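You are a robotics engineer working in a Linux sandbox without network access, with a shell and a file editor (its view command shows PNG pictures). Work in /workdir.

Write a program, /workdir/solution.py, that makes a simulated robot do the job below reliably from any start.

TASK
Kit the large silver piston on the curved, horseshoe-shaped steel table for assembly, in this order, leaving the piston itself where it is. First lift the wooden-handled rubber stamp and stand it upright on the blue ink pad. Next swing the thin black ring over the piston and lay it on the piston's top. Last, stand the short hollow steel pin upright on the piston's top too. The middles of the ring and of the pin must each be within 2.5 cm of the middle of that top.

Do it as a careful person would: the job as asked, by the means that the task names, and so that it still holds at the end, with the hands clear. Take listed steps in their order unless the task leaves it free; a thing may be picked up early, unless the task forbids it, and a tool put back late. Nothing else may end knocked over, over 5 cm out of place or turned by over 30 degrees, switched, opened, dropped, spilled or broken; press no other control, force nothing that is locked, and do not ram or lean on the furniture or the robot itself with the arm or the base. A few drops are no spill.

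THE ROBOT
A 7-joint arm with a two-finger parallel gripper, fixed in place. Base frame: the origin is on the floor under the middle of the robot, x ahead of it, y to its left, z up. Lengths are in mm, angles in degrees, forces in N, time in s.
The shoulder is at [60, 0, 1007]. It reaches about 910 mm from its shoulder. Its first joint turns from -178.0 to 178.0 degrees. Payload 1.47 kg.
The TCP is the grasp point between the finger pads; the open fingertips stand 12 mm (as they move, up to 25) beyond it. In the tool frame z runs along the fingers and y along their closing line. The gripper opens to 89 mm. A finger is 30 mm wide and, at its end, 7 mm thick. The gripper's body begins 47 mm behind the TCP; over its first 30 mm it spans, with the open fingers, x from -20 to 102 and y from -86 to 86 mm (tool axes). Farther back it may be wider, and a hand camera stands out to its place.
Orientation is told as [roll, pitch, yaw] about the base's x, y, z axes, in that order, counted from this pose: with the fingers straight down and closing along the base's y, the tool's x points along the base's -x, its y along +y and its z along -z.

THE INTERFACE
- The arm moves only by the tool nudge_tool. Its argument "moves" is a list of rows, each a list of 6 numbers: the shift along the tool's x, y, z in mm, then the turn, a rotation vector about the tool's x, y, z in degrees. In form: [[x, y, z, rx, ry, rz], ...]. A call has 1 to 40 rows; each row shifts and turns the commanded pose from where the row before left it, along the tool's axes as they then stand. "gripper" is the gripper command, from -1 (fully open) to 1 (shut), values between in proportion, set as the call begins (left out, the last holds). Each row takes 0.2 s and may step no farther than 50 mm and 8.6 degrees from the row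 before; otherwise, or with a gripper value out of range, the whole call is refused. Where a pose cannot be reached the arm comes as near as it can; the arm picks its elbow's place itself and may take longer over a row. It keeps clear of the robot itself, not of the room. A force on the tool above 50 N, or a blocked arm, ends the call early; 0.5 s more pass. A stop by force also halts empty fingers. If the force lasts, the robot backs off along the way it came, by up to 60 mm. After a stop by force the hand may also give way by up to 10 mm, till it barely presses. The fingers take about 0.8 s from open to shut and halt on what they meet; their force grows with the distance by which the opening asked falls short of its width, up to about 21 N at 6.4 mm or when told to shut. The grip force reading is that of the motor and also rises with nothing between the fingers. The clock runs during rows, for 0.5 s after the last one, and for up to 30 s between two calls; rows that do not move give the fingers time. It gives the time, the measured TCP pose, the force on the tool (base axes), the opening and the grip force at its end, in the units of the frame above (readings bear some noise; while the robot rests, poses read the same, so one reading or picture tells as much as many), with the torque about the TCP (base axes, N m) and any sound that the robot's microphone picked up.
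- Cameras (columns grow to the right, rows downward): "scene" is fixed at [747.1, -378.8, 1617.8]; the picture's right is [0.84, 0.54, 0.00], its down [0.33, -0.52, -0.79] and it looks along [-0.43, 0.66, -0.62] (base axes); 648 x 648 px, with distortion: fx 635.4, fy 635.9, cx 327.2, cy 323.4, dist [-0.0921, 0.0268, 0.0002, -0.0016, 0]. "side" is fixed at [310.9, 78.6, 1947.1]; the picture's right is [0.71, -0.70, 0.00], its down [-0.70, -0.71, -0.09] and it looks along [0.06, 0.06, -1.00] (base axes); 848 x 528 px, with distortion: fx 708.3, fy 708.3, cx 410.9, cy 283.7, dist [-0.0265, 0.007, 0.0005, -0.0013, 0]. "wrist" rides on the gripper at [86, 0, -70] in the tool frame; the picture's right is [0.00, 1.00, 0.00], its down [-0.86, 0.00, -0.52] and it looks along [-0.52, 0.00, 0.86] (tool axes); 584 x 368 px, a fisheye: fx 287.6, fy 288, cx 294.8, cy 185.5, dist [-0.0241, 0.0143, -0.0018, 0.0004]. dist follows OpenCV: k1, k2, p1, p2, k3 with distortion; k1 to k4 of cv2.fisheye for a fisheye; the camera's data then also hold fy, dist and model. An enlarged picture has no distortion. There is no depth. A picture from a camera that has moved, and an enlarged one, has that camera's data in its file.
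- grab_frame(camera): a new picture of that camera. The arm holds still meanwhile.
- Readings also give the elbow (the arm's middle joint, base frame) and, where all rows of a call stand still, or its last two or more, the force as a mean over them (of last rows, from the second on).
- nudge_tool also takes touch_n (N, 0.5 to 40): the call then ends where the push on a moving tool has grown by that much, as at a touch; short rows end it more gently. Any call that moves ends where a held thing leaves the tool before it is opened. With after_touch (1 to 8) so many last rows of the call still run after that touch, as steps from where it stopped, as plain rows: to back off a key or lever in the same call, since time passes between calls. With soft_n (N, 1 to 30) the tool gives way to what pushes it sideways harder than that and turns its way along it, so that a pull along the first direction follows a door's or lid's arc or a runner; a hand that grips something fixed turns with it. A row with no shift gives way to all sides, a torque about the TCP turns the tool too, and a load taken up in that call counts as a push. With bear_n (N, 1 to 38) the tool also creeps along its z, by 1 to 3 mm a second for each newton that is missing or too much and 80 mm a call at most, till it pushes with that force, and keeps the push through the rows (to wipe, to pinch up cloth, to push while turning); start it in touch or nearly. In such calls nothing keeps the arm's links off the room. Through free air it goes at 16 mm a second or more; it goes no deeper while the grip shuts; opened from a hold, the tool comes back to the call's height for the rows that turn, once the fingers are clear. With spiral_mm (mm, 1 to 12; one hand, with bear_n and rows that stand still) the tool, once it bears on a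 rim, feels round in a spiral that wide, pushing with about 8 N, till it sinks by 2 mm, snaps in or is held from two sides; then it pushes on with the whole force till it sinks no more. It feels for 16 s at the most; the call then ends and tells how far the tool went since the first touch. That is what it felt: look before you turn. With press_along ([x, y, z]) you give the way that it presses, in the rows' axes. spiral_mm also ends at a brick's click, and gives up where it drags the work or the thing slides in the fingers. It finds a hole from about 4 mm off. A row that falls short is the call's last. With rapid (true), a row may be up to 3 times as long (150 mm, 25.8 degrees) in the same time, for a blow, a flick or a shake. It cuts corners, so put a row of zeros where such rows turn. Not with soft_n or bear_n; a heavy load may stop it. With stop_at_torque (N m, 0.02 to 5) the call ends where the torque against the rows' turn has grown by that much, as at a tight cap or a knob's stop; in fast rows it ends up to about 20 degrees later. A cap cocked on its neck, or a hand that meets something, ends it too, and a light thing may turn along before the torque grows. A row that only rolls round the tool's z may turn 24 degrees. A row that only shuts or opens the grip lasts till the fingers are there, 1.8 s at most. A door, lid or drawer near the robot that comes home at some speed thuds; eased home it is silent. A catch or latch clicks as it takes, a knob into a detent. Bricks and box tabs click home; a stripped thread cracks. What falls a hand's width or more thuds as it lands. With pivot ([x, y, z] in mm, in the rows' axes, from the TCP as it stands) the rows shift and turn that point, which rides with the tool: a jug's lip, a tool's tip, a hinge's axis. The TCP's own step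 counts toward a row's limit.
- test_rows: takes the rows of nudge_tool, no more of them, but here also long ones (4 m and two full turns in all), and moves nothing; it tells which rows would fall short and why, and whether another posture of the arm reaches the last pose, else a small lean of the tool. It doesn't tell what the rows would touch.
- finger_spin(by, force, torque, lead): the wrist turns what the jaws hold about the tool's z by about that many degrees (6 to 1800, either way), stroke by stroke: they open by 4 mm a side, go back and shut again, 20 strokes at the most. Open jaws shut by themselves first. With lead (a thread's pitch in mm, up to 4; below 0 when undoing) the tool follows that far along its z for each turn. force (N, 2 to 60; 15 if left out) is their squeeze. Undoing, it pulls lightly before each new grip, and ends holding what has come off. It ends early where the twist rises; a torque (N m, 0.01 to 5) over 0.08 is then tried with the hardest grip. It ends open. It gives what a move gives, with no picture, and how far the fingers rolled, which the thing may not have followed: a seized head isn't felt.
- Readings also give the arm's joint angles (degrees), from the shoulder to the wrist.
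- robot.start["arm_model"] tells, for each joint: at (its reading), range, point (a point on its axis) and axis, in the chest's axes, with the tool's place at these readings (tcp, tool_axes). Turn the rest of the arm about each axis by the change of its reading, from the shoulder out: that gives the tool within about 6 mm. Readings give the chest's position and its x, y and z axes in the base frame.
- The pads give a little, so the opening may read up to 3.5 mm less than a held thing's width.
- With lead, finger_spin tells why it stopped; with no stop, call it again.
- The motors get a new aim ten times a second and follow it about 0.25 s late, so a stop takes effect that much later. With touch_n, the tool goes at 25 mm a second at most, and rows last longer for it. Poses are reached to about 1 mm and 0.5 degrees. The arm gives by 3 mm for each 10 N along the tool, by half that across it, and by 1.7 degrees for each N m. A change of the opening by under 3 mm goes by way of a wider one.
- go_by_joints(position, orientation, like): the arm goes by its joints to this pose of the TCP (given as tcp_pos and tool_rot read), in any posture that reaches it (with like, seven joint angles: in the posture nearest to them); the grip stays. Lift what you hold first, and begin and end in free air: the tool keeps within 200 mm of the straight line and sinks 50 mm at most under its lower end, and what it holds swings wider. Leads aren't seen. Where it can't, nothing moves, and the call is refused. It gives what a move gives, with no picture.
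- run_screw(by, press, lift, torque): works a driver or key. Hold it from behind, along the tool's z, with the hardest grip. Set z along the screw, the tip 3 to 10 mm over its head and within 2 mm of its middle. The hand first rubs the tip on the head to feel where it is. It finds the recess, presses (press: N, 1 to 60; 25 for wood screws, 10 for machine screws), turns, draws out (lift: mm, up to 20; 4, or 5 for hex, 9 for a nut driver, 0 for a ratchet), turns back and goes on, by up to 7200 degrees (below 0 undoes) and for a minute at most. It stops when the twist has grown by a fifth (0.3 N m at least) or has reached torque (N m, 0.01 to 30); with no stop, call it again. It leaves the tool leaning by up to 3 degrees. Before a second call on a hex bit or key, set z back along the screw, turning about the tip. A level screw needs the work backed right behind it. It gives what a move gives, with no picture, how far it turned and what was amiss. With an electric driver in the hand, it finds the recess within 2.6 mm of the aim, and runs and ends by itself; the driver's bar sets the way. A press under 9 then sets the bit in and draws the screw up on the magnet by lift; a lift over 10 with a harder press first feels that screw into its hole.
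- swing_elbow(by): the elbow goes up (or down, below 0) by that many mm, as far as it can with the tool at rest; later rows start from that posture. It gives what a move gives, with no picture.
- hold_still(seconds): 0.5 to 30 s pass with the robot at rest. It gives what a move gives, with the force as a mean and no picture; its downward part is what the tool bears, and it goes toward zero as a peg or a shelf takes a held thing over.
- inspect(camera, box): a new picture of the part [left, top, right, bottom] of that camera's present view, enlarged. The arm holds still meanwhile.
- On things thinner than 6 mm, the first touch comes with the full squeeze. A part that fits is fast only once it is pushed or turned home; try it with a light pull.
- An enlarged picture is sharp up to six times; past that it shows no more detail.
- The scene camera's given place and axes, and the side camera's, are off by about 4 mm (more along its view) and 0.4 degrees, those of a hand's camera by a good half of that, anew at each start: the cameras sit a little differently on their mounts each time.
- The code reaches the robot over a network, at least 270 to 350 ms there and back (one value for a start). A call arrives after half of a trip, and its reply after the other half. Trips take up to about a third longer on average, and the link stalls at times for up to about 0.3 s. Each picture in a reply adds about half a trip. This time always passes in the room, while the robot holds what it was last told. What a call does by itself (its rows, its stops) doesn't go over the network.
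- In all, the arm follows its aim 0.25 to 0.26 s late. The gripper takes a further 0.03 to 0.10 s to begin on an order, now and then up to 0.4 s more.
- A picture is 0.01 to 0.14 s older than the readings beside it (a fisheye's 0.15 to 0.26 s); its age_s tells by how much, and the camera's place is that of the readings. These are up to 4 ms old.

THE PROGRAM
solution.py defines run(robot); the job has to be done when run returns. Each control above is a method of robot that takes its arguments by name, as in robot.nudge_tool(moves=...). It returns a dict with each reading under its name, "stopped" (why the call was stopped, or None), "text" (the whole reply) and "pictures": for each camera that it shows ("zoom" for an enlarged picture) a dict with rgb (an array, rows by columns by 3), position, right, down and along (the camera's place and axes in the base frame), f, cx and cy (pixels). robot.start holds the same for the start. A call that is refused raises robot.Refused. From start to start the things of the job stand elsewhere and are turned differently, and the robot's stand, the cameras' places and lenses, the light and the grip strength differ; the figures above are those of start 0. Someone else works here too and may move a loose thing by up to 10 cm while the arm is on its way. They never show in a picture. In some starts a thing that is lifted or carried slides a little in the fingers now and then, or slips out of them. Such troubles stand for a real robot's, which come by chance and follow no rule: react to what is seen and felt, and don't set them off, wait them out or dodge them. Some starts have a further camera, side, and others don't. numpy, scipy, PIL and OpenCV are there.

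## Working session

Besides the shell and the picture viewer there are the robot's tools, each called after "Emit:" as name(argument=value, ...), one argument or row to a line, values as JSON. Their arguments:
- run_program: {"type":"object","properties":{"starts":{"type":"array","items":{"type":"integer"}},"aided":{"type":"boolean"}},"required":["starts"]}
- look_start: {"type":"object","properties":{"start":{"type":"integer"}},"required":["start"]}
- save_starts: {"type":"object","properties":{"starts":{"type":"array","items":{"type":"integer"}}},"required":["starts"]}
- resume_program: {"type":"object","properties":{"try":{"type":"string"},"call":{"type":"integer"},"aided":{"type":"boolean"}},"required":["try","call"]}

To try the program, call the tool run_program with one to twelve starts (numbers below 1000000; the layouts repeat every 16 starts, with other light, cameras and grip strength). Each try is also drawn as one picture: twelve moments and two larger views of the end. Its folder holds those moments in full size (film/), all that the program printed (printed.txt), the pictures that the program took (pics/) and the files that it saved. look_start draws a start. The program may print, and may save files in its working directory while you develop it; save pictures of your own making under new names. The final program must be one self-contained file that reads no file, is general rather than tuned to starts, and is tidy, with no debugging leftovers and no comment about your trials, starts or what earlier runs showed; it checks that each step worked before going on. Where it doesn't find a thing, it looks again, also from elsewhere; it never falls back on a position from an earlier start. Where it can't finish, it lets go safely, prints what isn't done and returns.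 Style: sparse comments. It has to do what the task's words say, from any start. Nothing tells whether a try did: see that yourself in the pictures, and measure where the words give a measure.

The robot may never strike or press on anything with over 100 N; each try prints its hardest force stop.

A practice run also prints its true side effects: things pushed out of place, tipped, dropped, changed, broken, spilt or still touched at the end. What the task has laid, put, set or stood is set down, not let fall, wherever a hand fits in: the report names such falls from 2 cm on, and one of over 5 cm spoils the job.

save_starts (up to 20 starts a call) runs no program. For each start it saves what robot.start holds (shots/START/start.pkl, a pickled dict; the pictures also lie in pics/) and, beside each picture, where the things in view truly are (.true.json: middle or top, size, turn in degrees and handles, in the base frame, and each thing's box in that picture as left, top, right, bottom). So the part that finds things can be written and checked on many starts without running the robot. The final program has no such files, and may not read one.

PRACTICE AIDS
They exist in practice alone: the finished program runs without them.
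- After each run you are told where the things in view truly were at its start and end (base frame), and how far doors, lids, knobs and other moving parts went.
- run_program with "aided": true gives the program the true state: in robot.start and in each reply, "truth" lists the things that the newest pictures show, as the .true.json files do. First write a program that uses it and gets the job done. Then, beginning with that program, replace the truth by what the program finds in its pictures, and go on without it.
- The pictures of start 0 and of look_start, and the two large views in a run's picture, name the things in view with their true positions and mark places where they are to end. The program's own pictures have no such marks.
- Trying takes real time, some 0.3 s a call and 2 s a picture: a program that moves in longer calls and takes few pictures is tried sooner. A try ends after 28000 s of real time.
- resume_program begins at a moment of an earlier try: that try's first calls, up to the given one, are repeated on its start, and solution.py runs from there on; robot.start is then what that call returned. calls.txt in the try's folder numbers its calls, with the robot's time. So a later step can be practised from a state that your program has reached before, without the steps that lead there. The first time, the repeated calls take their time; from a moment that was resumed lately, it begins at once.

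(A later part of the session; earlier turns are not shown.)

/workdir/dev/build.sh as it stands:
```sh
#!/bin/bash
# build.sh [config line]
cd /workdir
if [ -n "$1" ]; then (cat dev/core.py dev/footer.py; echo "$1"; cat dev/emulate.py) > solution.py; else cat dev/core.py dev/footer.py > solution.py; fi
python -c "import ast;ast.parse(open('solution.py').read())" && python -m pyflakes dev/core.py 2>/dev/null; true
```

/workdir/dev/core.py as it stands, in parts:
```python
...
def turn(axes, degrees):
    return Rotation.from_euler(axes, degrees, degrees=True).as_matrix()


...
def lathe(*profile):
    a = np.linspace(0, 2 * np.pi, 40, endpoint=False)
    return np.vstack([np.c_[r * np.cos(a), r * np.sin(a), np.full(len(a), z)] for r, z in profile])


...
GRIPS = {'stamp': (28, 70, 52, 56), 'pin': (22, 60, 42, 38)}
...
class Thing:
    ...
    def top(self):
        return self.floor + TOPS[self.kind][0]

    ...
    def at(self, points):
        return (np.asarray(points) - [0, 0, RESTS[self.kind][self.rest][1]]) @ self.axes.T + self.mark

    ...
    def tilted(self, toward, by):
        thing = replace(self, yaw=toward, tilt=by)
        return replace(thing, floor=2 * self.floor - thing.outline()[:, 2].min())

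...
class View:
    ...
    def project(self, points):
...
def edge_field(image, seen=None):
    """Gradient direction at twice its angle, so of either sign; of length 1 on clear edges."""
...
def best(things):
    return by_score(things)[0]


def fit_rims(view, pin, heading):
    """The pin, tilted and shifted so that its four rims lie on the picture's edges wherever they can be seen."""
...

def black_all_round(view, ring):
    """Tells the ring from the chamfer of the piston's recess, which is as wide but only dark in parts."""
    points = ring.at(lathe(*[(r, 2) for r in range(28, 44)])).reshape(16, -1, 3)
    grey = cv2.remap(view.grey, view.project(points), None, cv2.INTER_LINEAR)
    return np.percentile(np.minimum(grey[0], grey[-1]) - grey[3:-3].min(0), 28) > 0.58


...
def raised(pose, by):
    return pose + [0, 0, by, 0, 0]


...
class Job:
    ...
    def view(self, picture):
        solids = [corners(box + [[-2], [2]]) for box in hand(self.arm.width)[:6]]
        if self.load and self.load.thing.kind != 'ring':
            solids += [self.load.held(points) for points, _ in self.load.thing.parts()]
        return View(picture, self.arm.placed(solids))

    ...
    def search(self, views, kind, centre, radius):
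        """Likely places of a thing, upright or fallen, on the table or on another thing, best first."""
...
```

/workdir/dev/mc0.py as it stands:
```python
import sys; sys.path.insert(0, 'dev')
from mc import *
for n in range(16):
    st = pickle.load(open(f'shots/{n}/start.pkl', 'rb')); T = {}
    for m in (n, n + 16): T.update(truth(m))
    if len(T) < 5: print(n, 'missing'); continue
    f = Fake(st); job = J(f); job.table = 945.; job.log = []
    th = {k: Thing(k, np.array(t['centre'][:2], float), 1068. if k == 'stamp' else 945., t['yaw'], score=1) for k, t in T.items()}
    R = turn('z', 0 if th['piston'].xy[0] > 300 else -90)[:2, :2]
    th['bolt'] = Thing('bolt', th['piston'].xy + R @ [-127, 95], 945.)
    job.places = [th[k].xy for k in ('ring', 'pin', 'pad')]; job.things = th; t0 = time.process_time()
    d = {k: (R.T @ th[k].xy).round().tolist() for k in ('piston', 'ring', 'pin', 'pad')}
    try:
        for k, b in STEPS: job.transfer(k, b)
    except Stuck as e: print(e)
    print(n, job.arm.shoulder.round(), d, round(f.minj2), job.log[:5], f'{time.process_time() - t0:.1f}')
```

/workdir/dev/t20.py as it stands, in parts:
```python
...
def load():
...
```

```bash
cd /workdir; sed -n 520,997p dev/core.py
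```

```text
    def look(self, skip=None):
        """Takes a hand picture and keeps up with the things that it shows."""
        view = self.view(self.robot.grab_frame(camera='wrist')['pictures']['wrist'])
        for kind, thing in self.things.items():
            if kind not in (skip, 'bolt') and thing.floor < self.table + 8 and view.shows(thing):
                seen = refine(view, thing)
                if seen.score < 0.35:
                    rivals = [t for t in self.search([view], kind, thing.xy, 110) if t.rest == thing.rest]
                    seen = best([seen] + [refine(view, t) for t in rivals[:2]])
                if seen.sure:
                    self.things[kind] = seen
        return view

    def zoom(self, view, point, reach):
        height, width = view.grey.shape
        half = min(height / 2 - 1, reach * view.cam['f'] / np.linalg.norm(view.eye - point))
        u, v = np.clip(view.project(point), half, [width - 1 - half, height - 1 - half])
        reply = self.robot.inspect(camera='wrist', box=[int(x) for x in (u - half, v - half, u + half, v + half)])
        return reply['pictures']['zoom']

    def enlarge(self, view, thing):
        return self.view(self.zoom(view, thing.mark, np.ptp(thing.outline()[:, 0]) / 2 + 55))

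    def fixed_views(self):
        cameras = [name for name in self.robot.start['pictures'] if name != 'wrist']
        return [View(self.robot.grab_frame(camera=name)['pictures'][name]) for name in cameras]

    def tiles(self, centre, radius, size):
        count = int(radius / size + 0.5)
        places = [centre + size * np.array(step) for step in product(range(-count, count + 1), repeat=2)]
        return [xy for xy in places if apart(xy, centre) < radius + size * 0.7 and self.in_range(xy, size * 0.7)]

    def in_range(self, xy, slack=0):
        bearing, piston = self.arm.bearing, self.things.get('piston')
        aside = piston and not slack and abs(wrap(bearing(xy) - bearing(piston.xy))) > 100
        return not aside and 150 - slack < apart(xy, self.arm.shoulder) < 740 + slack

    def bases(self, kind):
        return [self.things[name] for name in TOPS if name in self.things and kind in dict(STEPS)]

    def floor_at(self, xy, kind):
        return max([self.table] + [base.top for base in self.bases(kind) if base.covers(xy)])

    def search(self, views, kind, centre, radius):
        """Likely places of a thing, upright or fallen, on the table or on another thing, best first."""
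        size = 120 if kind in ('pin', 'stamp') else 240
        places = [(xy, self.table, size) for xy in self.tiles(centre, radius, size)]
        places += [(xy, base.top, 44) for base in self.bases(kind) if apart(base.xy, centre) < radius + 60
                   for xy in self.tiles(base.xy, 44, 44)]
        guesses = [(Thing(kind, xy, floor, rest=rest), size) for xy, floor, size in places for rest in RESTS[kind]
                   if rest == 'up' or kind in self.things]
        found = [fit(views, guess, size / 2 + 2, 2, guess.yaws) for guess, size in guesses]
        return by_score(thing for thing in found if self.in_range(thing.xy) and apart(thing.xy, centre) < radius + 30
                        and abs(self.floor_at(thing.xy, kind) - thing.floor) < 5)

    def confirm(self, view, guess):
        close = self.enlarge(view, guess)
        thing, piston = refine(close, guess), self.things['piston']
        in_recess = thing.kind == 'ring' and apart(thing.xy, piston.xy) < 8 and 'pin' not in self.done
        return thing if thing.sure and (not in_recess or black_all_round(close, thing)) else None

    def guesses(self, kind):
        """Where the thing was; then likely places round there, seen from two sides; then those in all cameras."""
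        last, piston = self.things.get(kind), self.things['piston'].xy
        if last is None:
            yield from self.search(self.views, kind, piston, 700)[:2]
        else:
            if last.score:
                yield last
            across = turn('z', self.arm.bearing(last.xy))[:2, 1] * (45 + 15 * (self.setbacks % 3))
            views = [self.overlook(last.xy + side * across, kind) for side in (-1, 1)]
            nearby = self.search(views, kind, last.xy, 200)[:16]
            yield from by_score(fit(views, thing, 8, 1.2, (-7, 0, 7)) for thing in nearby)[:5]
        views = self.fixed_views()
        views += [self.overlook(xy, kind) for xy in [piston] + self.places] + self.fixed_views()
        yield from self.search(views, kind, piston, 700)[:6]

    def find(self, kind):
        for guess in self.guesses(kind):
            thing = self.confirm(self.overlook(guess.xy, kind), guess)
            if thing:
                if kind == 'pin' and thing.rest == 'side':
                    # Its ends look alike; the foot is the one that has stayed nearer to where it was.
                    foot = self.things[kind].at([0, 0, 0])
                    thing.yaw += 180 * (apart(thing.at([0, 0, 60]), foot) < apart(thing.at([0, 0, 0]), foot))
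                self.things[kind] = thing
                return thing
        raise Stuck(f'the {kind} was not found')

    def find_piston(self):
        """Finds the piston that carries the stamp, and the table's height from the size of its top."""
        shoulder, height = self.arm.shoulder, self.arm.pose[2]
        for attempt in range(4):
            pistons = [fit(self.views, Thing('piston', xy, top - 125), 180, 4, [0])
                       for top in np.arange(height - 400, height - 70, 25) for xy in self.tiles(shoulder[:2], 740, 360)]
            pistons = by_score(p for p in pistons if self.in_range(p.xy))[:24]
            stamps = [Thing('stamp', p.xy, p.top) for p in pistons]
            piston = best(replace(p, score=p.score + 2 * fit(self.views, s, 24, 3, s.yaws).score)
                          for p, s in zip(pistons, stamps))
            self.table = piston.floor
            view = self.overlook(piston.xy + [30 * attempt, -30 * attempt])
            piston = best(fit([view], replace(piston, floor=piston.floor + dz), 70, 2, [0]) for dz in range(-60, 61, 6))
            close = self.enlarge(view, piston)
            ray = (piston.xy - close.eye[:2]) / (piston.mark[2] - close.eye[2])
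            piston = best(fit([close], replace(piston, xy=piston.xy + ray * dz, floor=piston.floor + dz), 4, 0.6, [0])
                          for dz in range(-8, 9))
            stamp = Thing('stamp', piston.xy, piston.top)
            stamp = refine(close, fit([close], stamp, 45, 1.5, stamp.yaws))
            if piston.sure and (stamp.sure or attempt):
                self.views.append(view)
                self.table = piston.floor
                self.things.update(piston=piston, stamp=stamp)
                return
            self.views = self.fixed_views() + [view]
        raise Stuck('the piston was not found')

    # ---- moving

    def obstacles(self, skip=None):
        return np.vstack([np.zeros((0, 3))] + [thing.cloud() for kind, thing in self.things.items() if kind != skip])

    def aloft(self, xy, z):
        """A pose about over xy with the camera outward, leaning and drawn in as far as the reach demands."""
        shoulder = self.arm.shoulder
        radius = apart(xy, shoulder)
        for more in range(0, 60, 2):
            share = (max(radius, 335) - max(0, more - 12) * 6) / radius
            pose = np.array([*shoulder[:2] + share * (xy - shoulder[:2]), z, self.arm.bearing(xy), min(12 + more, 24)])
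            if self.arm.posture(pose) is not None:
                return pose
        raise Stuck('a place is out of reach')

    def rise(self):
        arm, top = self.arm, self.aloft(self.arm.pose[:2], self.table + CRUISE)
        if arm.pose[2] < top[2] - 15:
            shifts = [turn('z', top[3])[:, 0] * outward for outward in (0, -60, 60, -120, 120)]
            ways = (self.way(np.r_[top[:3] + shift, turned]) for shift in shifts for turned in (arm.pose[3:], top[3:]))
            arm.follow(next(filter(arm.manages, ways), None) or self.way(top))

    def overlook(self, xy, skip=None):
        self.rise()
        self.arm.fly(self.aloft(xy, self.table + CRUISE))
        return self.look(skip)

    def margins(self):
        return MARGINS[self.load.thing.kind if self.load else None]

    def route(self, goal, step):
        """A straight way; but a load meets or leaves the piston well over the table, on the side where the ring lay."""
        start, piston, via = self.arm.pose, self.things.get('piston'), []
        if self.load:
            near, far = sorted((start, goal), key=lambda pose: apart(pose, piston.xy))
            if apart(near, piston.xy) < 80 and apart(far, piston.xy) > 230:
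                way = self.places[0] - piston.xy
                via = [np.r_[piston.xy + 170 * way / np.linalg.norm(way), near[2:]]]
        stops = [np.r_[pose[:2], start[2], pose[3:]] if self.load else pose for pose in (start, *via, goal)]
        return np.array([start] + [pose for a, b in zip(stops, stops[1:]) for pose in line(a, b, step)])

    def way(self, goal):
        """Poses that lead to goal over what is in between; a load is kept low."""
        start, load, (gap, sag) = self.arm.pose, self.load, self.margins()
        step, climb = (18, 42) if load else (30, 35)
        boxes, points = hand(self.arm.width), self.obstacles() + [0, 0, sag]
        hull = np.vstack([corners(box) for box in boxes])
        if load:
            outline = load.held(load.thing.outline())
            hull, boxes = np.vstack([hull, outline]), np.concatenate([boxes, [[outline.min(0), outline.max(0)]]])
        path = self.route(goal, step)
        path[-1, 2] = goal[2]
        for i, pose in enumerate(path):
            low = self.table + LIFT - (hull @ frame(pose)[2]).min()
            low = low if load and 0 < i < len(path) - 1 else max(low, pose[2])
            close = points[np.linalg.norm(points[:, :2] - pose[:2], axis=1) < 260]
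            pose[2] = max(low, self.table + CRUISE)
            while pose[2] > low and (room := clearance(pose, boxes, close) - gap) > 0.5:
                pose[2] = max(low, pose[2] - room)
        index = np.arange(len(path))
        path[:, 2] = (path[:, 2] - climb * np.abs(index - index[:, None])).max(1)
        return line(start, path[0], 30) + list(path[1:]) + line(path[-1], goal, step)

    def rooms(self, holds):
        """For each hold, how far the open hand keeps from other things and its body from the floor."""
        thing = holds[0].thing
        points = self.obstacles(thing.kind)
        points = points[points[:, 2] > thing.floor + 3]
        for hold in holds:
            boxes = hand(hold.opening)
            lowest = hold.pose[2] + (np.vstack([corners(box) for box in boxes[6:]]) @ frame(hold.pose)[2]).min()
            poses = [raised(hold.pose, share * hold.depth) for share in (0, 0.5, 1)]
            yield min(lowest - thing.floor, *(clearance(pose, boxes, points) for pose in poses))

    def ranked(self, holds):
        """The possible holds, those with the most room for the hand and the easiest posture first."""
        favourite, rated = 45 * ((self.setbacks + 1) % 3 - 1), []
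        for hold, room in zip(holds, self.rooms(holds)):
            postures = [self.arm.posture(raised(hold.pose, by)) for by in (0, hold.depth)] if room > 3 else [None]
            if all(joints is not None for joints in postures):
                strain = 0.3 * abs(postures[0][6] - favourite) + 8 * max(0, -33 - postures[0][1])
                rated.append((hold.cost + strain - 10 * min(room, 20), hold))
        return [hold for _, hold in sorted(rated, key=lambda entry: entry[0])]

    def carry(self, holds, height):
        """Takes the load to this height over the first of the holds that the arm can get to."""
        for hold in holds:
            way = self.way(raised(hold.pose, height))
            if self.arm.manages(way + [hold.pose]):
                self.arm.follow(way)
                self.check_grip()
                return hold
        raise Setback('there is no way to set the load down')

    def headings(self, xy):
        return self.arm.bearing(xy) + np.arange(-140, 141, 10)

    # ---- handling

    def ring_grasps(self, ring, headings):
        for heading, lean, (aside, width, opening, cost) in product(headings, (0, -12, 12, 22), RING_GRIPS):
            pose = on_floor(ring.xy + turn('z', heading)[:2, 1] * aside, ring.floor, heading, lean, opening)
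            yield Hold(ring, pose, width, opening, cost=cost + 12 * abs(lean))

    def grasps(self, thing):
        """Ways to take the thing. A fallen one is best taken aslant, so that a quarter turn stands it up."""
        headings = self.headings(thing.xy)
        if thing.kind == 'ring':
            return list(self.ring_grasps(thing, headings))
        width, length, upright, lying = GRIPS[thing.kind]
        if thing.rest == 'up':
            piston = self.things['piston']
            least = self.aloft(piston.xy, piston.top + NEAR)[4]
            return [Hold(thing, np.array([*thing.at([0, 0, upright]), heading, lean]), width, loose(width), cost=cost)
                    for heading, (lean, cost) in product(headings, ((least, 0), (24, 12), (-24, 120)))]
        holds, outward, quarter = [], self.arm.bearing(thing.xy), 98 if thing.rest == 'end' else 90
        stem = {'pin': (22, width), 'stamp': (12, 30 if thing.rest == 'end' else 54)}[thing.kind]
        ways = [(about, lying, width) for about in (-30, 0, 30, 150, 180, 210)]
        ways += [(0, *stem), (180, *stem), (90, length / 2, length), (270, length / 2, length)]
        for (about, place, span), lean in product(ways, range(-30, 56, 17)):
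            heading = outward + wrap(thing.yaw + about - outward)
            pose = on_floor(thing.at([0, 0, place])[:2], thing.floor, heading, lean, loose(span))
            swing = {(0, lying, -30): quarter, (180, lying, 55): -quarter}.get((about, place, lean), 0)
            cost = 0 if swing else 200 + span + abs(lean) + 60 * bool(about % 90)
            holds.append(Hold(thing, pose, span, loose(span), swing, cost))
        return holds

    def handy(self, thing):
        """Whether the thing can easily be taken again, and stood up if it lies."""
        return bool(self.ranked([hold for hold in self.grasps(thing) if hold.cost < 100]))

    def fly_over(self, holds):
        """Turns the hand for the first of the holds that it can come down to from the present height."""
        arm = self.arm
        for hold, outward in product(holds, (0, -40, 40, -80, 80, -120, 120)):
            top = np.r_[hold.pose[:2] + turn('z', arm.bearing(hold.pose))[:2, 0] * outward, arm.pose[2], hold.pose[3:]]
            joints = arm.posture(top)
            if joints is not None and arm.manages(line(top, hold.above, 30) + line(hold.above, hold.pose, 30), joints):
                arm.fly(top)
                return hold
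        raise Setback('there is no room for the hand')

    def approach(self, thing):
        """Brings the open hand over the thing, and aims anew from there."""
        arm, kind = self.arm, thing.kind
        hold = self.fly_over(self.ranked(self.grasps(thing)))
        arm.grip(hold.opening)
        arm.follow(self.way(hold.above))
        seen = refine(self.look(kind), thing)
        twist = 0 if thing.rest == 'up' else seen.yaw - thing.yaw
        xy = seen.xy + turn('z', twist)[:2, :2] @ (hold.pose[:2] - thing.xy)
        hold = replace(hold, thing=seen, pose=np.r_[xy, hold.pose[2:] + [0, twist, 0]])
        # A thing that leans on another matches less well, but in the same place as before.
        there = seen.sure or (seen.score > 0.3 and apart(seen.xy, thing.xy) < 7)
        self.things[kind] = seen if there else replace(thing, score=0)
        if not there or min(self.rooms([hold])) < 1:
            raise Setback(f'things have moved at the {kind}')
        arm.move(np.r_[xy, arm.pose[2], hold.pose[3:]], 10)
        return hold

    def pick(self, thing):
        arm, kind = self.arm, thing.kind
        hold = self.approach(thing)
        low = kind == 'ring' or thing.rest != 'up'
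        if arm.move(raised(hold.pose, 16 * low), 5, touch_n=4):
            raise Setback('a finger met something')
        if low and (not arm.move(raised(hold.pose, -14), 2, touch_n=2.5) or arm.pose[2] > hold.pose[2] + 11):
            raise Setback(f'the fingers did not get down beside the {kind}')
        if thing.rest != 'up':
            arm.move(raised(arm.pose, tip(hold.width) - tip(arm.width)), 5)
        arm.grip(0)
        self.set_down.discard(kind)
        if not self.grips(hold):
            raise Setback(f'the fingers missed the {kind}')
        self.load = replace(hold, pose=np.r_[hold.pose[:2], arm.pose[2], hold.pose[3:]])
        del self.things[kind]
        arm.move(raised(self.load.pose, LIFT), 5)
        self.check_grip()

    def grips(self, hold):
        return abs(self.arm.width - hold.width) < 5

    def holding(self):
        return self.load and self.arm.width > 2

    def check_grip(self):
        if not self.grips(self.load):
            raise Setback('the grip is lost')

    def restings(self, xy, floor, swing=0):
        """Holds that rest the load at xy: as it rested, or stood up by the swing."""
        load, holds = self.load, []
        thing = load.thing
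        foot = load.held(thing.at([0, 0, 0]) if swing else np.array([*thing.xy, thing.floor]))
        for heading, more in product(self.headings(xy), (0, 6, 12) if thing.kind == 'ring' else [0]):
            pose = np.array([0, 0, 0, heading, load.pose[4] + swing + more])
            pose[:3] = [*xy, floor] - frame(pose) @ foot
            across = frame(pose) @ frame(load.pose).T @ thing.axes[:, 1]
            yaw = np.degrees(np.arctan2(-across[0], across[1])) if swing else thing.yaw + heading - load.pose[3]
            rested = Thing(thing.kind, xy, floor, yaw, 'up' if swing else thing.rest, score=1)
            cost = 10 * more + 0.1 * abs(heading - self.arm.pose[3])
            holds.append(Hold(rested, pose, load.width, loose(load.width), cost=cost))
        return holds

    def past_fingers(self, picture):
        return View(picture, self.arm.placed(corners(box) for box in hand(self.arm.width)[[0, 1, 3, 4]]))

    def as_seen(self, hold, righted):
        """The hold as the hand camera shows it while an upright load touches down."""
        kind = hold.thing.kind
        stamp = kind == 'stamp' and hold.thing.rest == 'up' and righted < 3
        pin = kind == 'pin' and self.load.thing.rest == 'up' and not righted
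        if not (stamp or pin):
            return hold
        view = self.past_fingers(self.robot.grab_frame(camera='wrist')['pictures']['wrist'])
        return self.stamp_hold(view, hold) if stamp else self.pin_hold(view, hold)

    def pin_hold(self, view, hold):
        here = self.arm.pose
        close = self.past_fingers(self.zoom(view, here[:3] + 22 * self.arm.axes[:, 2], 56))
        seen = fit_rims(close, replace(hold.thing, xy=here[:2]), here[3])
        pose = here + [0, 0, 0, 0, seen.tilt]
        pose[:3] = hold.thing.mark + frame(pose) @ frame(here).T @ (here[:3] - seen.mark)
        return replace(hold, pose=pose) if seen.sure else hold

    def stamp_hold(self, view, hold):
        """The hold with the least tilt in the fingers that explains the stamp's wooden outline."""
        arm, parts = self.arm, [points for points, _ in hold.thing.parts()]
        wood, rated = np.clip(10 * view.warmth - 2.5, -1, 1) * view.valid, []
        for tilt, ahead, up in product(range(-30, 43, 6), range(-15, 19, 3), range(-15, 31, 3)):
            guess = replace(hold, pose=hold.pose + [*turn('z', hold.pose[3]) @ [ahead, 0, up], 0, tilt])
            solids = arm.placed(guess.held(points) for points in parts)
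            if abs(solids[0][:, 2].min() - hold.thing.floor - 4) < 9:
                rated.append(((wood * view.cover(solids)).sum(), abs(tilt), guess))
        most = max((score for score, _, _ in rated), default=0)
        likely = [entry for entry in rated if entry[0] > max(0.96 * most, 500)]
        return min(likely, key=lambda entry: (entry[1], -entry[0]))[2] if likely else hold

    def lower(self, hold, righted=0):
        """Sets the load down by touch, rights it if it has tilted in the fingers, lets go and rises clear."""
        arm, pose, kind = self.arm, hold.pose, hold.thing.kind
        arm.move(np.r_[pose[:2], arm.pose[2], pose[3:]], 8)
        if not arm.move(raised(pose, -12), 2, touch_n=2.5):
            raise Setback(f'the {kind} met nothing to rest on')
        self.check_grip()
        early, seen = arm.pose[2] - pose[2], self.as_seen(hold, righted)
        askew = abs(seen.pose[4] - pose[4]) > 9
        if (askew or early > 17) and hold.thing.floor > self.table + 100:
            # It might topple off the piston, so it is taken anew from the table.
            self.load = seen if askew else replace(hold, pose=raised(pose, early))
            raise Setback(f'the {kind} has slid in the fingers')
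        if askew:
            self.load = seen
            arm.move(raised(arm.pose, LIFT), 5)
            holds = self.ranked([seen]) + self.ranked(self.restings(seen.thing.xy, seen.thing.floor))
            return self.lower(self.carry(holds, LIFT), righted + 1)
        self.things[kind], self.load = hold.thing, None
        arm.grip(hold.opening)
        arm.move(raised(arm.pose, hold.depth), 10)

    def put_on(self, name):
        for _ in range(4):
            base = self.things[name]
            holds = self.restings(base.xy, base.top)
            for hold in holds if name == 'pad' else []:
                hold.cost += 0.7 * abs(wrap(hold.thing.yaw - base.yaw, 180))
            hold = self.carry(self.ranked(holds), sum(self.margins()) + 8)
            view = self.look(name)
            seen = refine(view, base)
            if not seen.sure:
                seen = next(iter(self.search(self.fixed_views() + [view], name, base.xy, 130)), base)
                seen = seen if apart(seen.xy, base.xy) > 15 else base
            self.things[name] = seen
            if apart(seen.xy, base.xy) < 10:
                pose = hold.pose + [*seen.xy - base.xy, 0, 0, 0]
                self.lower(replace(hold, thing=replace(hold.thing, xy=seen.xy), pose=pose))
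                self.set_down.add(hold.thing.kind)
                return
        raise Setback(f'the {name} keeps moving')

    def put_on_table(self):
        """Sets the load down on a free spot nearby, between places where things have stood."""
        here, points = self.arm.pose[:2], self.obstacles()
        known = cv2.convexHull(np.float32(self.places + [self.things['piston'].xy, self.load.thing.xy]))
        spots = []
        for xy in self.tiles(here, 400, 16):
            inside = cv2.pointPolygonTest(known, tuple(map(float, xy)), True)
            if inside > -8:
                room = np.linalg.norm(points[:, :2] - xy, axis=1).min()
                spots.append((0.15 * apart(xy, here) - min(room, 100) - min(inside, 20), xy))
        spots = spread([xy for _, xy in sorted(spots, key=lambda spot: spot[0])], 45, 8)
        holds = (hold for swing in (self.load.swing, 0) for xy in spots
                 for hold in self.ranked(self.restings(xy, self.table, swing))[:12:3] if self.handy(hold.thing))
        self.lower(self.carry(holds, LIFT + 5))

    def let_go(self):
        """Sets down what is still held, on the table or at worst right below, and leaves the hand open."""
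        arm = self.arm
        try:
            if self.holding():
                self.put_on_table()
        except Setback:
            if self.holding():
                arm.move(raised(arm.pose, self.table - arm.pose[2]), 3, touch_n=2.5)
        if self.load:
            thing, back = self.load.thing, self.load.pose[:2] - arm.pose[:2]
            xy = arm.pose[:2] + back * min(1, OVERRUN / (np.linalg.norm(back) + 1))
            self.things[thing.kind] = replace(thing, xy=xy, floor=self.table, score=0)
        self.load = None
        arm.grip(max(loose(arm.width), 50))

    def in_place(self, thing, name):
        base = self.things[name]
        return thing.rest == 'up' and abs(thing.floor - base.top) < 5 and apart(thing.xy, base.xy) < 18

    def transfer(self, kind, name):
        for _ in range(12):
            try:
                thing = self.find(kind)
                # What has slipped into place is set down anew, but for the ring, which cannot have fallen far.
                if self.in_place(thing, name) and (kind in self.set_down or kind == 'ring'):
                    return
                self.pick(thing)
                if thing.rest == 'up':
                    self.put_on(name)
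                else:
                    self.put_on_table()
            except Setback:
                self.setbacks += 1
                self.let_go()
        raise Stuck(f'the {kind} could not be put on the {name}')

    def work(self):
        self.find_piston()
        for kind in ('ring', 'pin', 'pad'):
            self.places.append(self.find(kind).xy)
        self.things['bolt'] = best(self.search(self.views, 'bolt', self.things['piston'].xy, 400))
        # The second round checks that the earlier steps still hold.
        for kind, name in 2 * STEPS:
            self.done.discard(kind)
            self.transfer(kind, name)
            self.done.add(kind)

    def withdraw(self):
        self.let_go()
        if self.table is not None:
            self.rise()


def run(robot):
    job = Job(robot)
    try:
        job.work()
    except (Stuck, Setback, robot.Refused) as trouble:
        left = ', '.join(f'the {kind} on the {name}' for kind, name in STEPS if kind not in job.done)
        print(f'Not done: {left} ({trouble}).')
    try:
        job.withdraw()
    except (Stuck, Setback, robot.Refused) as trouble:
        print(f'The hand could not be drawn clear ({trouble}).')
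```

```bash
cd /workdir; cat dev/t26.py; cat dev/emulate.py; cat dev/footer.py; cat dev/log.py
```

```text
import sys, time; sys.path.insert(0,'/workdir/dev')
from t20 import *
from t25 import load2
def fits(view, pin, heading, R=10.6, r=6.8, c=0.2, w=1.5, bore=5.3, out=12.1, flat=0.15, pw=0, dzs=(0,), p=0):
    edges = (edge_field(view.blurred[0], view.valid > 0) * view.valid[..., None]).astype(np.float32)
    rims = lathe((R, 60), (r, 60), (R, 0), (r, 0))
    outer, inner = rims.reshape(4, -1, 3)[2:, :, :2]
    shifts = np.array(list(product(np.arange(-22, 22, 0.5), np.arange(-3, 3.1, 0.5), dzs))) @ turn('z', heading).T
    res = []
    for tilt in range(-54, 67, 3):
        guess = pin.tilted(heading, tilt)
        uv = view.project(guess.at(rims) + shifts[:, None])
        found = cv2.remap(edges, uv, None, cv2.INTER_LINEAR)
        places, found = ((pairs @ [1, 1j]).reshape(len(uv), 4, -1) for pairs in (uv, found))
        along = np.angle(np.roll(places, -1, 2) - np.roll(places, 1, 2))
        match = -(found * np.exp(-2j * along)).real - c
        eye = ((view.eye - shifts - guess.at([0, 0, 0])) @ guess.axes)[:, None]
        facing = (((eye[..., :2] - outer) * outer).sum(2) > 0) & (np.linalg.norm(outer + (eye[..., :2] - outer) * 60 / eye[..., 2:], axis=2) > out)
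        in_bore = np.linalg.norm(inner + (eye[..., :2] - inner) * 60 / eye[..., 2:], axis=2) < bore
        e = eye[:, 0] - [0, 0, 60]; el = e[:, 2] / np.linalg.norm(e, axis=1)
        scores = ((match[:, 0] + match[:, 1]) * np.clip(el / flat, 0, 1)[:, None] + w * (match[:, 2] * facing + match[:, 3] * in_bore)).mean(1)
        res.append((scores.max() - p * abs(tilt), tilt))
    return res
D = [d for d in load() if d['zview'] and d['pose'][4] > -30]
for d in D:
    d['on'] = 'T'
    if d['name'][3:] in ('44/1', '44/3', '51/3'): d['true'] *= -1
D += list(load2())
for d in D:
    if d['name'] in ('39_46/1', '39_35/1', '39_44/1'): d['true'] *= -1
if __name__ == '__main__':
  print(len(D))
  for kw in eval(sys.argv[1]):
    m = []
    for d in D:
        o = fits(d['zview'], Thing('pin', d['pose'][:2], d['floor']), d['pose'][3], **kw)
        good = max(e[0] for e in o if abs(e[1] - d['true']) <= 9); bad = max(e for e in o if abs(e[1] - d['true']) > 15)
        m.append((round(good - bad[0], 2), d['name'] + d['on'], round(d['pose'][4]), round(d['true']), bad[1]))
    m.sort()
    print(kw, 'median', np.median([x[0] for x in m]), 'neg', sum(x[0] <= 0 for x in m), '<.1', sum(x[0] < .1 for x in m), '\n  ', [' '.join(map(str, x)) for x in m[:6]], flush=True)

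# dev only: lets the load go somewhere along the carry, to practise the recovery
_J = []
_init = Job.__init__
def _init2(self, robot):
    _init(self, robot); _J.append(self)
    _J.append(np.random.default_rng(int(abs(robot.start['pictures']['scene']['position'][0]) * 1000) + _SEED))
    _J.append(list(_KINDS))
Job.__init__ = _init2
_follow = Arm.follow
def _follow2(self, poses, **options):
    job, rng, kinds = _J[:3]
    if job.load and job.load.thing.kind in kinds and len(poses) > 9 and not options and job.load.thing.rest == 'up':
        kind = job.load.thing.kind; kinds.remove(kind)
        k = int(rng.uniform(*_RANGE[kind]) * (len(poses) - 3)) + 1
        tilt = [0, 0, 0, 0, rng.choice([-1, 1]) * rng.uniform(*_TILT) * (kind != 'ring')]
        if poses[k][2] > job.table + 115: tilt[4] *= 0.2
        if self.posture(poses[k] + tilt) is None: tilt[4] = abs(tilt[4])
        _follow(self, poses[:k] + line(poses[k - 1], poses[k] + tilt, 16))
        _follow(self, [p + tilt for p in poses[k + 1:k + 5]], gripper=0.3)
        self.grip(0)
        _OUT.append(f'EMULATED {kind} row {k}/{len(poses)} tilt {tilt[4]:.0f}')
        raise Setback('emulated slip')
    return _follow(self, poses, **options)
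Arm.follow = _follow2

if globals().get('_WALL'):
    _grasps = Job.grasps
    Job.grasps = lambda self, thing: [h for h in _grasps(self, thing) if thing.kind != 'ring' or h.pose[4] == _WALL[int(abs(thing.xy[0]) > 440)]]

if globals().get('_ASKEW'):
    _pick = Job.pick
    def _pick2(self, thing):
        rng = _J[1]
        if thing.kind != 'stamp' or thing.rest != 'up' or self.setbacks: return _pick(self, thing)
        tilt, up, ahead = rng.choice(_ASKEW), rng.uniform(0, 12), rng.uniform(-4, 8)
        approach = Job.approach
        def approach2(self, thing):
            hold = approach(self, thing)
            off = np.r_[turn('z', hold.pose[3]) @ [ahead, 0, up], 0, tilt]
            if self.arm.posture(hold.pose + off) is None: off[4] = abs(tilt)
            self.arm.move(self.arm.pose + off * [1, 1, 0, 1, 1], 10); _J.append(off)
            return replace(hold, pose=hold.pose + off)
        Job.approach = approach2
        try: _pick(self, thing)
        finally: Job.approach = approach
        off = _J.pop(); self.load.pose = self.load.pose - off
        self.arm.move(raised(self.arm.pose, 20) - off * [0, 0, 0, 0, 1], 6)
        print('askew', off.round().tolist())
    Job.pick = _pick2
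    _seen = Job.as_seen
    def _seen2(self, hold, n):
        r = _seen(self, hold, n); print('seen', (r.pose - hold.pose).round().tolist()); return r
    Job.as_seen = _seen2
    STEPS = STEPS[:1]
    def work(self):
        self.find_piston()
        for kind in ('ring', 'pin', 'pad'): self.places.append(self.find(kind).xy)
        self.transfer('stamp', 'pad')
    Job.work = work

if globals().get('_PROP'):
    _put_on = Job.put_on
    _P = []
    def _put_on2(self, name):
        rng = _J[1]
        if self.load.thing.kind != 'ring' or _P: return _put_on(self, name)
        _P.append(1)
        bolt = self.things.pop('bolt')
        xy = bolt.xy + turn('z', self.arm.bearing(bolt.xy) - 25 - 110 + rng.uniform(-50, 50))[:2, 0] * rng.uniform(*_PROP)
        hold = self.carry(self.ranked(self.restings(xy, self.table + 22)), 12)
        self.things['bolt'] = bolt
        self.arm.move(raised(hold.pose, 2), 5)
        self.arm.grip(40)
        self.arm.move(raised(self.arm.pose, 40), 10)
        self.arm.grip(0)
        print('prop', (xy - bolt.xy).round().tolist(), 'bolt', bolt.xy.round().tolist())
        raise Setback('emulated slip')
    Job.put_on = _put_on2
    STEPS = STEPS[:2]
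    def work(self):
        self.find_piston()
        for kind in ('ring', 'pin', 'pad'): self.places.append(self.find(kind).xy)
        self.things['bolt'] = best(self.search(self.views, 'bolt', self.things['piston'].xy, 400))
        for kind, name in STEPS:
            self.transfer(kind, name); self.done.add(kind)
    Job.work = work

if globals().get('_PINS'):
    import pickle as _pk
    _DATA = []
    _rims = fit_rims
    def fit_rims(view, pin, heading):
        r = _rims(view, pin, heading); self = _J[0]
        tr = [t for t in self.robot.grab_frame(camera='wrist')['truth'] if t['name'] == 'piston pin'][-1:]
        _DATA.append(dict(zoom=view.cam, pose=self.arm.pose.copy(), axes=self.arm.axes.copy(), width=self.arm.width, xy=pin.xy, floor=pin.floor, truth=tr))
        _pk.dump(_DATA, open('pins2.pkl', 'wb'))
        print('PT'[int(pin.floor < self.table + 50)], r.tilt, f's{r.score:.2f}', 'true', *[t['tilt'] for t in tr], end='; '); return r
    _approach = Job.approach
    _N = [0]
    def _approach2(self, thing):
        hold = _approach(self, thing)
        if thing.kind == 'pin' and thing.rest == 'up' and not _N[0]:
            _N[0] = _J[1].uniform(*_PINS); print(f'[slide {_N[0]:.0f}]', end=' ')
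            _J.append(hold); return replace(hold, pose=raised(hold.pose, _N[0]))
        return hold
    Job.approach = _approach2
    _pick = Job.pick
    def _pick3(self, thing):
        _pick(self, thing)
        if isinstance(_J[-1], Hold): self.load.pose[2] = _J.pop().pose[2]
    Job.pick = _pick3
    def work(self):
        self.find_piston()
        for kind in ('ring', 'pin', 'pad'): self.places.append(self.find(kind).xy)
        self.things['bolt'] = best(self.search(self.views, 'bolt', self.things['piston'].xy, 400))
        for kind, name in STEPS: self.transfer(kind, name); self.done.add(kind)
    Job.work = work

if globals().get('_PTILT'):
    Job.approach = _approach
    def _pick4(self, thing):
        rng, arm = _J[1], self.arm
        if thing.kind != 'pin' or _N[0]: return _pick(self, thing)
        _N[0] = 1
        lean, tilt = rng.choice([12, 24]), rng.choice([1, 1, 1, -1]) * rng.uniform(*_PTILT)
        for tilt in (tilt, 0.7 * tilt, -0.7 * abs(tilt)):
            holds = [Hold(thing, np.array([*thing.at([0, 0, 62]), h, lean + tilt]), 22, 52) for h in self.headings(thing.xy)]
            holds = [h for h in holds if arm.posture(h.pose - [0, 0, -15, 0, tilt]) is not None]
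            if holds and self.ranked(holds): break
        grasps, self.grasps = self.grasps, lambda thing: holds
        try: hold = self.approach(thing)
        finally: self.grasps = grasps
        pose = hold.pose.copy(); hold = replace(hold, pose=np.r_[hold.thing.at([0, 0, 42]), pose[3], lean])
        pose[:3] = hold.thing.mark - frame(pose) @ [rng.uniform(-3, 3), 0, rng.uniform(-2, 14)]
        arm.move(raised(pose, 40), 8); arm.move(pose, 5, touch_n=4); arm.grip(0)
        del self.things['pin']
        self.load = hold
        arm.move(raised(pose, 20), 5); arm.move(np.r_[arm.pose[:4], hold.pose[4]], 6)
        print(f'[askew {tilt:.0f} lean {lean}]', end=' ')
    Job.pick = _pick4


import sys as _sys, time as _time, traceback as _tb
def _show(x):
    if isinstance(x, Thing): return f'<{x.kind} {x.rest} {x.xy[0]:.1f},{x.xy[1]:.1f} z{x.floor:.1f} yaw{x.yaw:.0f} s{x.score:.2f}>'
    if isinstance(x, np.ndarray): return str(np.round(x, 1).tolist()) if x.size < 9 else f'arr{x.shape}'
    if isinstance(x, (list, tuple)): return '[' + ', '.join(_show(y) for y in x[:3]) + (f' ..{len(x)}' if len(x) > 3 else '') + ']'
    if isinstance(x, View): return 'view'
    if isinstance(x, Hold): return f'H{_show(x.pose)}w{x.width}sw{x.swing}'
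    if isinstance(x, float): return f'{x:.1f}'
    return str(x)[:60]
_OUT = []; _D = [0]
def _trace(owner, name, pre=False):
    f = getattr(owner, name) if not isinstance(owner, dict) else owner[name]
    def g(*a, **k):
        args = ', '.join(_show(x) for x in a if not isinstance(x, (Job, Arm)))
        if pre: _OUT.append(' ' * _D[0] + f'> {name}({args})')
        _D[0] += 1; t = _time.process_time()
        try:
            r = f(*a, **k)
        except Exception as e:
            _OUT.append(' ' * _D[0] + f'!! {name}({args}) {e!r}'[:300]); raise
        finally:
            _D[0] -= 1
        if not pre or r is not None: _OUT.append(' ' * _D[0] + f'{name}({args}) = {_show(r)} {_time.process_time() - t:.1f}s')
        return r
    if isinstance(owner, dict): owner[name] = g
    else: setattr(owner, name, g)
for _n in ('find', 'find_piston', 'pick', 'put_on', 'put_on_table', 'let_go', 'lower'):
    if hasattr(Job, _n): _trace(Job, _n, True)
for _n in ('search', 'carry', 'fly_over', 'confirm'): _trace(Job, _n)
for _n in ('refine', 'black_all_round'): _trace(globals(), _n)
class _Spy:
    def __init__(s, robot): s.r = robot; s.start = robot.start; s.Refused = robot.Refused; s.n = 0; s.T = {}; s.tcp = np.zeros(3)
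    def __getattr__(s, name):
        def call(**k):
            r = getattr(s.r, name)(**k); s.n += 1
            m = f'#{s.n} {name} ' + ' '.join(f'{a}={len(b) if a == "moves" else _show(b)}' for a, b in k.items() if a not in ('like', 'orientation'))
            if 'tcp_pos' in r:
                s.tcp = np.array(r['tcp_pos'])
                m += f" t{r['t']} {r['tcp_pos']} {r['tool_rot']} F{r['force'][2]} w{r['grip_width']}/{r['finger_force']} j{np.round(r['joint angles']).astype(int).tolist()}"
                m += ''.join(' | ' + l[:70] for l in r['text'].split('\n') if any(w in l for w in ('stopped', 'heard', 'reach', 'leant')))
            _OUT.append(' ' * _D[0] + m)
            for t in r.get('truth', []):
                o = s.T.get(t['name'])
                if 'tilt' in t and 'small' not in t['name'] and (not o or np.abs(np.subtract(o['centre'], t['centre'])).max() > 1.1 or abs(o['tilt'] - t['tilt']) > 1):
                    _OUT.append(f"          TRUE {t['name']} {t['centre']} yaw {t['yaw']} tilt {t['tilt']} rel {_show(t['centre'] - s.tcp)}"); s.T[t['name']] = t
            return r
        return call
_run = run
def run(robot):
    try:
        (globals().get('_custom') or _run)(_Spy(robot))
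    except Exception:
        _OUT.append(_tb.format_exc()); print(_tb.format_exc()[-200:])
    open('out.txt', 'w').write('\n'.join(_OUT) + '\n')
    print('cpu', round(_time.process_time()), '; '.join(l.split('!!')[1].strip().split('(')[0] + ':' + l.split("('")[-1].replace('stopped in row', '')[:34] for l in _OUT if '!!' in l and any(w in l for w in ('pick(', 'put_on(', 'put_on_table(', 'find'))))
import sys, re
# log.py run first_call last_call [kind]
lines = open(f'/workdir/runs/{sys.argv[1]}/out.txt').read().split('\n')
a, b = int(sys.argv[2]), int(sys.argv[3]); kind = sys.argv[4] if len(sys.argv) > 4 else None
brief = len(sys.argv) > 5
n = 0
for l in lines:
    m = re.match(r'\s*#(\d+)', l)
    if m: n = int(m.group(1))
    if not a <= n <= b: continue
    l = l.strip()
    if 'grab_frame' in l or 'inspect' in l or l.startswith('> lower') or l.startswith('> let_go') or l.startswith('!! lower'): continue
    if l.startswith('refine'):
        if brief or (kind and f'<{kind}' not in l): continue
        l = 'refine ' + l.split(' = ')[1]
    if l.startswith(('choose', 'carry', 'fly_over')): l = l.split('(')[0] + ' ' + l.split(') = ')[-1]
    if l.startswith('confirm'): l = 'confirm ' + l.split('(view, ')[1]
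    if l.startswith('search'): l = 'search ' + l.split(' = ')[1]
    if l.startswith(('!! choose', '!! carry', '!! fly_over')) or l.startswith('find('): continue
    if l.startswith('#'):
        if brief and '|' not in l: continue
        l = re.sub(r'position=\[.*?\] ', '', l).replace('nudge_tool moves=', 'n').replace('go_by_joints', 'fly').replace('gripper=', 'g').replace('touch_n=', 'T')
        l = re.sub(r' t[\d.]+ ', ' ', l).replace('stopped in row', 'row').replace('the force on the tool changed by as much as was asked', 'touch').replace('the commanded pose is now', '')
    l = re.sub(r'(\d)\.\d(?=[,\]> ])', r'\1', l).replace(', ', ',')
    l = re.sub(r' [\d.]+s$', '', l)
    print(l[:170])
```

```bash
cd /workdir; cat > dev/t27.py <<'E'
import glob, re
for f in sorted(glob.glob('runs/*/out.txt')):
    n = int(f.split('/')[1][:3])
    if n < 20 or n > 34: continue
    L = open(f).read().split('\n'); res = []
    for i, l in enumerate(L):
        m = re.search(r'> lower\(H\[([-\d.]+), ([-\d.]+), ([-\d.]+), ([-\d.]+), ([-\d.]+)\]w(\d+)', l)
        if m:
            for k in L[i+1:i+6]:
                t = re.search(r'touch_n=2.5 t[\d.]+ \[([-\d.]+), ([-\d.]+), ([-\d.]+)\]', k)
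                if t:
                    res.append(f"w{m.group(6)}@{float(m.group(3)):.0f}:{float(t.group(3)) - float(m.group(3)):.0f}"); break
    if any(abs(int(r.split(':')[1])) > 3 for r in res): print(f.split('/')[1], *res)
E
python dev/t27.py; ls runs | cut -c1-3 | uniq -c | tr '\n' ' '; ls runs/034_start213
```

```text
020_start64 w28@1008:6 w7@1093:2 w22@990:2 w22@1110:-1
021_start68 w28@1004:17
026_start68 w28@1004:5 w28@1010:-4
026_start70 w28@1010:9 w28@1022:-6
026_start71 w28@1011:9 w28@1013:-8 w28@1008:-0
026_start72 w28@1009:10 w28@1024:-9
026_start73 w28@1010:12 w28@1011:11 w28@1026:-6
029_start114 w28@1013:0 w7@1093:2 w22@1115:12
032_start35 w28@1011:6 w7@1093:2
033_start32 w28@1016:6 w7@1093:2
033_start36 w28@1006:0 w74@1085:4
      1 002       1 003       1 004      12 005       1 006       1 007       1 008       1 009       1 010       2 012       8 013       8 014       2 015       8 016       2 017      10 018      10 019       6 020       2 021       1 022       1 023       1 024       6 025       6 026      10 027      12 028       2 029       1 030       1 031       6 032       6 033      12 034       4 035       6 036       8 037       6 038       8 039 calls.txt
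film
film.png
pics
printed.txt
solution.py
```

```bash
cd /workdir; cp dev/core.py dev/core_v5.py; python - <<'E'
s = open('dev/core.py').read()
a = s.index('def fit_rims'); b = s.index('def black_all_round')
s = s[:a] + '''def fit_rims(view, pin, heading):
    """The pin, tilted and shifted so that its four rims lie on the picture's edges wherever they can be seen."""
    edges = (edge_field(view.blurred[0], view.valid > 0) * view.valid[..., None]).astype(np.float32)
    rims = lathe((10.6, 60), (6.8, 60), (10.6, 0), (6.8, 0))
    outer, inner = rims.reshape(4, -1, 3)[2:, :, :2]
    shifts = np.array(list(product(np.arange(-22, 22, 0.5), np.arange(-3, 3.1, 0.5), (-3, 0, 3))))
    shifts, fits = shifts @ turn('z', heading).T, []
    for tilt in range(-54, 67, 3):
        guess = pin.tilted(heading, tilt)
        uv = view.project(guess.at(rims) + shifts[:, None])
        found = cv2.remap(edges, uv, None, cv2.INTER_LINEAR)
        places, found = ((pairs @ [1, 1j]).reshape(len(uv), 4, -1) for pairs in (uv, found))
        along = np.angle(np.roll(places, -1, 2) - np.roll(places, 1, 2))
        match = -(found * np.exp(-2j * along)).real - 0.2
        eye = ((view.eye - shifts - guess.at([0, 0, 0])) @ guess.axes)[:, None]
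        face_on = np.clip((eye[..., 2] - 60) / np.linalg.norm(eye - [0, 0, 60], axis=2) / 0.3, 0, 1)
        # How far from the axis the lines of sight to the foot's rims pass the top.
        outside, inside = (np.linalg.norm(rim + (eye[..., :2] - rim) * 60 / eye[..., 2:], axis=2)
                           for rim in (outer, inner))
        facing = ((eye[..., :2] - outer) * outer).sum(2) > 0
        foot = match[:, 2] * facing * (outside > 12.1) + match[:, 3] * (inside < 5.3)
        scores = (face_on * (match[:, 0] + match[:, 1]) + 2 * foot).mean(1)
        shift = shifts[scores.argmax()]
        fits.append(replace(guess, xy=pin.xy + shift[:2], floor=guess.floor + shift[2], score=scores.max()))
    return best(fits)


''' + s[b:]
old = '''        kind = hold.thing.kind
        stamp = kind == 'stamp' and hold.thing.rest == 'up' and righted < 3
        pin = kind == 'pin' and self.load.thing.rest == 'up' and not righted
'''
new = '''        kind, height = hold.thing.kind, self.arm.pose[2] - hold.thing.floor
        stamp = kind == 'stamp' and hold.thing.rest == 'up' and righted < 3
        # The pin can only tilt once it has slid toward the fingertips.
        pin = kind == 'pin' and self.load.thing.rest == 'up' and height > GRIPS['pin'][2] + 6 and not righted
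'''
assert old in s; s = s.replace(old, new)
old = "            self.load = seen if askew else replace(hold, pose=raised(pose, early))\n"
assert old in s; s = s.replace(old, "            self.load = replace(hold, pose=raised(pose, early))\n")
open('dev/core.py', 'w').write(s)
E
cat > dev/t28.py <<'E'
import sys, time; sys.path.insert(0,'/workdir/dev')
from t26 import D
import core, numpy as np
out = []
t0 = time.time()
for d in D:
    v = d['zview']
    r = core.fit_rims(v, core.Thing('pin', d['pose'][:2], d['floor']), d['pose'][3])
    out.append((round(abs(r.tilt - d['true'])), d['name'] + d['on'], r.tilt, round(d['true']), round(r.score, 2), round(d['pose'][2] - d['floor'])))
print((time.time() - t0) / len(D))
out.sort(reverse=True)
for o in out[:8]: print(o)
print('scores', np.percentile([o[4] for o in out], [0, 5, 25, 50, 75]))
print('tilted but low', [o for o in out if abs(o[3]) > 9 and o[5] <= 48])
E
python dev/t28.py; python -m pyflakes dev/core.py; awk 'length > 120' dev/core.py
```

```text
2.47877080415942
(7, '36_51/2T', 21, 28, np.float64(1.19), 73)
(7, '36_40/3T', -3, 4, np.float64(1.79), 68)
(6, '39_46/1T', -21, -15, np.float64(1.46), 74)
(6, '36_55/4T', -3, 3, np.float64(1.68), 74)
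(5, '36_51/4T', 24, 29, np.float64(1.37), 69)
(4, '36_55/0T', 12, 16, np.float64(1.33), 74)
(3, '36_40/4T', 6, 9, np.float64(1.54), 71)
(2, '39_39/1T', 0, 2, np.float64(1.82), 64)
scores [1.13  1.206 1.4   1.51  1.59 ]
tilted but low []
python3.13: No module named pyflakes
```

```bash
cd /workdir; dev/build.sh "_SEED=4; _KINDS=[]; _PINS=(14,34); _PTILT=(15,42)"; python dev/mc0.py 2>&1 | tail -20
```

```text
0 [  60.   -0. 1007.] {'piston': [615.0, 105.0], 'ring': [447.0, 122.0], 'pin': [121.0, 239.0], 'pad': [266.0, 219.0]} -43 ['G12/0.0/28', 'G0/0.0/7', 'G24/0.0/22'] 3.2
1 [  60.    0. 1007.] {'piston': [615.0, 105.0], 'ring': [393.0, 108.0], 'pin': [207.0, 218.0], 'pad': [94.0, 329.0]} -40 ['G12/0.0/28', 'G0/0.0/7', 'G12/0.0/22'] 3.7
2 [  60.   -0. 1007.] {'piston': [665.0, 105.0], 'ring': [460.0, 142.0], 'pin': [175.0, 310.0], 'pad': [330.0, 249.0]} -37 ['G12/0.0/28', 'G0/0.0/7', 'G12/0.0/22'] 4.1
3 [  60.    0. 1007.] {'piston': [665.0, 105.0], 'ring': [442.0, 178.0], 'pin': [376.0, 290.0], 'pad': [229.0, 262.0]} -40 ['G12/0.0/28', 'G0/0.0/7', 'G12/0.0/22'] 4.2
4 [  60.   -0. 1007.] {'piston': [665.0, 105.0], 'ring': [506.0, 84.0], 'pin': [357.0, 242.0], 'pad': [178.0, 308.0]} -30 ['G12/0.0/28', 'G0/0.0/7', 'G12/0.0/22'] 4.4
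5 [  60.    0. 1007.] {'piston': [665.0, 105.0], 'ring': [416.0, 172.0], 'pin': [153.0, 254.0], 'pad': [176.0, 357.0]} -33 ['G12/0.0/28', 'G0/0.0/7', 'G12/0.0/22'] 4.2
6 [  60.   -0. 1007.] {'piston': [615.0, 105.0], 'ring': [383.0, 142.0], 'pin': [240.0, 339.0], 'pad': [155.0, 302.0]} -34 ['G12/0.0/28', 'G0/0.0/7', 'G12/0.0/22'] 4.0
7 [  60.    0. 1007.] {'piston': [615.0, 105.0], 'ring': [426.0, 178.0], 'pin': [320.0, 294.0], 'pad': [100.0, 351.0]} -42 ['G12/0.0/28', 'G0/0.0/7', 'G12/0.0/22'] 3.1
8 [  60.   -0. 1007.] {'piston': [665.0, 105.0], 'ring': [399.0, 232.0], 'pin': [509.0, 54.0], 'pad': [243.0, 305.0]} -28 ['G12/0.0/28', 'G0/0.0/7', 'G24/0.0/22'] 4.3
9 [  60.   -0. 1007.] {'piston': [665.0, 105.0], 'ring': [467.0, 154.0], 'pin': [473.0, 56.0], 'pad': [275.0, 174.0]} -33 ['G12/0.0/28', 'G0/0.0/7', 'G12/0.0/22'] 3.8
10 [  60.    0. 1007.] {'piston': [665.0, 105.0], 'ring': [471.0, 111.0], 'pin': [190.0, 201.0], 'pad': [187.0, 332.0]} -43 ['G12/0.0/28', 'G0/0.0/7', 'G24/0.0/22'] 4.3
11 [  60.   -0. 1007.] {'piston': [615.0, 105.0], 'ring': [274.0, 170.0], 'pin': [188.0, 176.0], 'pad': [421.0, 152.0]} -40 ['G12/0.0/28', 'G0/0.0/7', 'G24/0.0/22'] 3.6
12 [  60.    0. 1007.] {'piston': [665.0, 105.0], 'ring': [473.0, 142.0], 'pin': [295.0, 142.0], 'pad': [260.0, 240.0]} -33 ['G12/0.0/28', 'G0/0.0/7', 'G12/0.0/22'] 4.2
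13 [  60.    0. 1007.] {'piston': [665.0, 105.0], 'ring': [289.0, 235.0], 'pin': [406.0, 129.0], 'pad': [167.0, 271.0]} -43 ['G12/0.0/28', 'G0/0.0/7', 'G12/0.0/22'] 4.1
14 [  60.   -0. 1007.] {'piston': [615.0, 105.0], 'ring': [361.0, 124.0], 'pin': [122.0, 263.0], 'pad': [229.0, 248.0]} -42 ['G12/0.0/28', 'G0/0.0/7', 'G24/0.0/22'] 4.4
15 [  60.   -0. 1007.] {'piston': [615.0, 105.0], 'ring': [421.0, 177.0], 'pin': [144.0, 287.0], 'pad': [234.0, 221.0]} -42 ['G12/0.0/28', 'G0/0.0/7', 'G12/0.0/22'] 3.4
```

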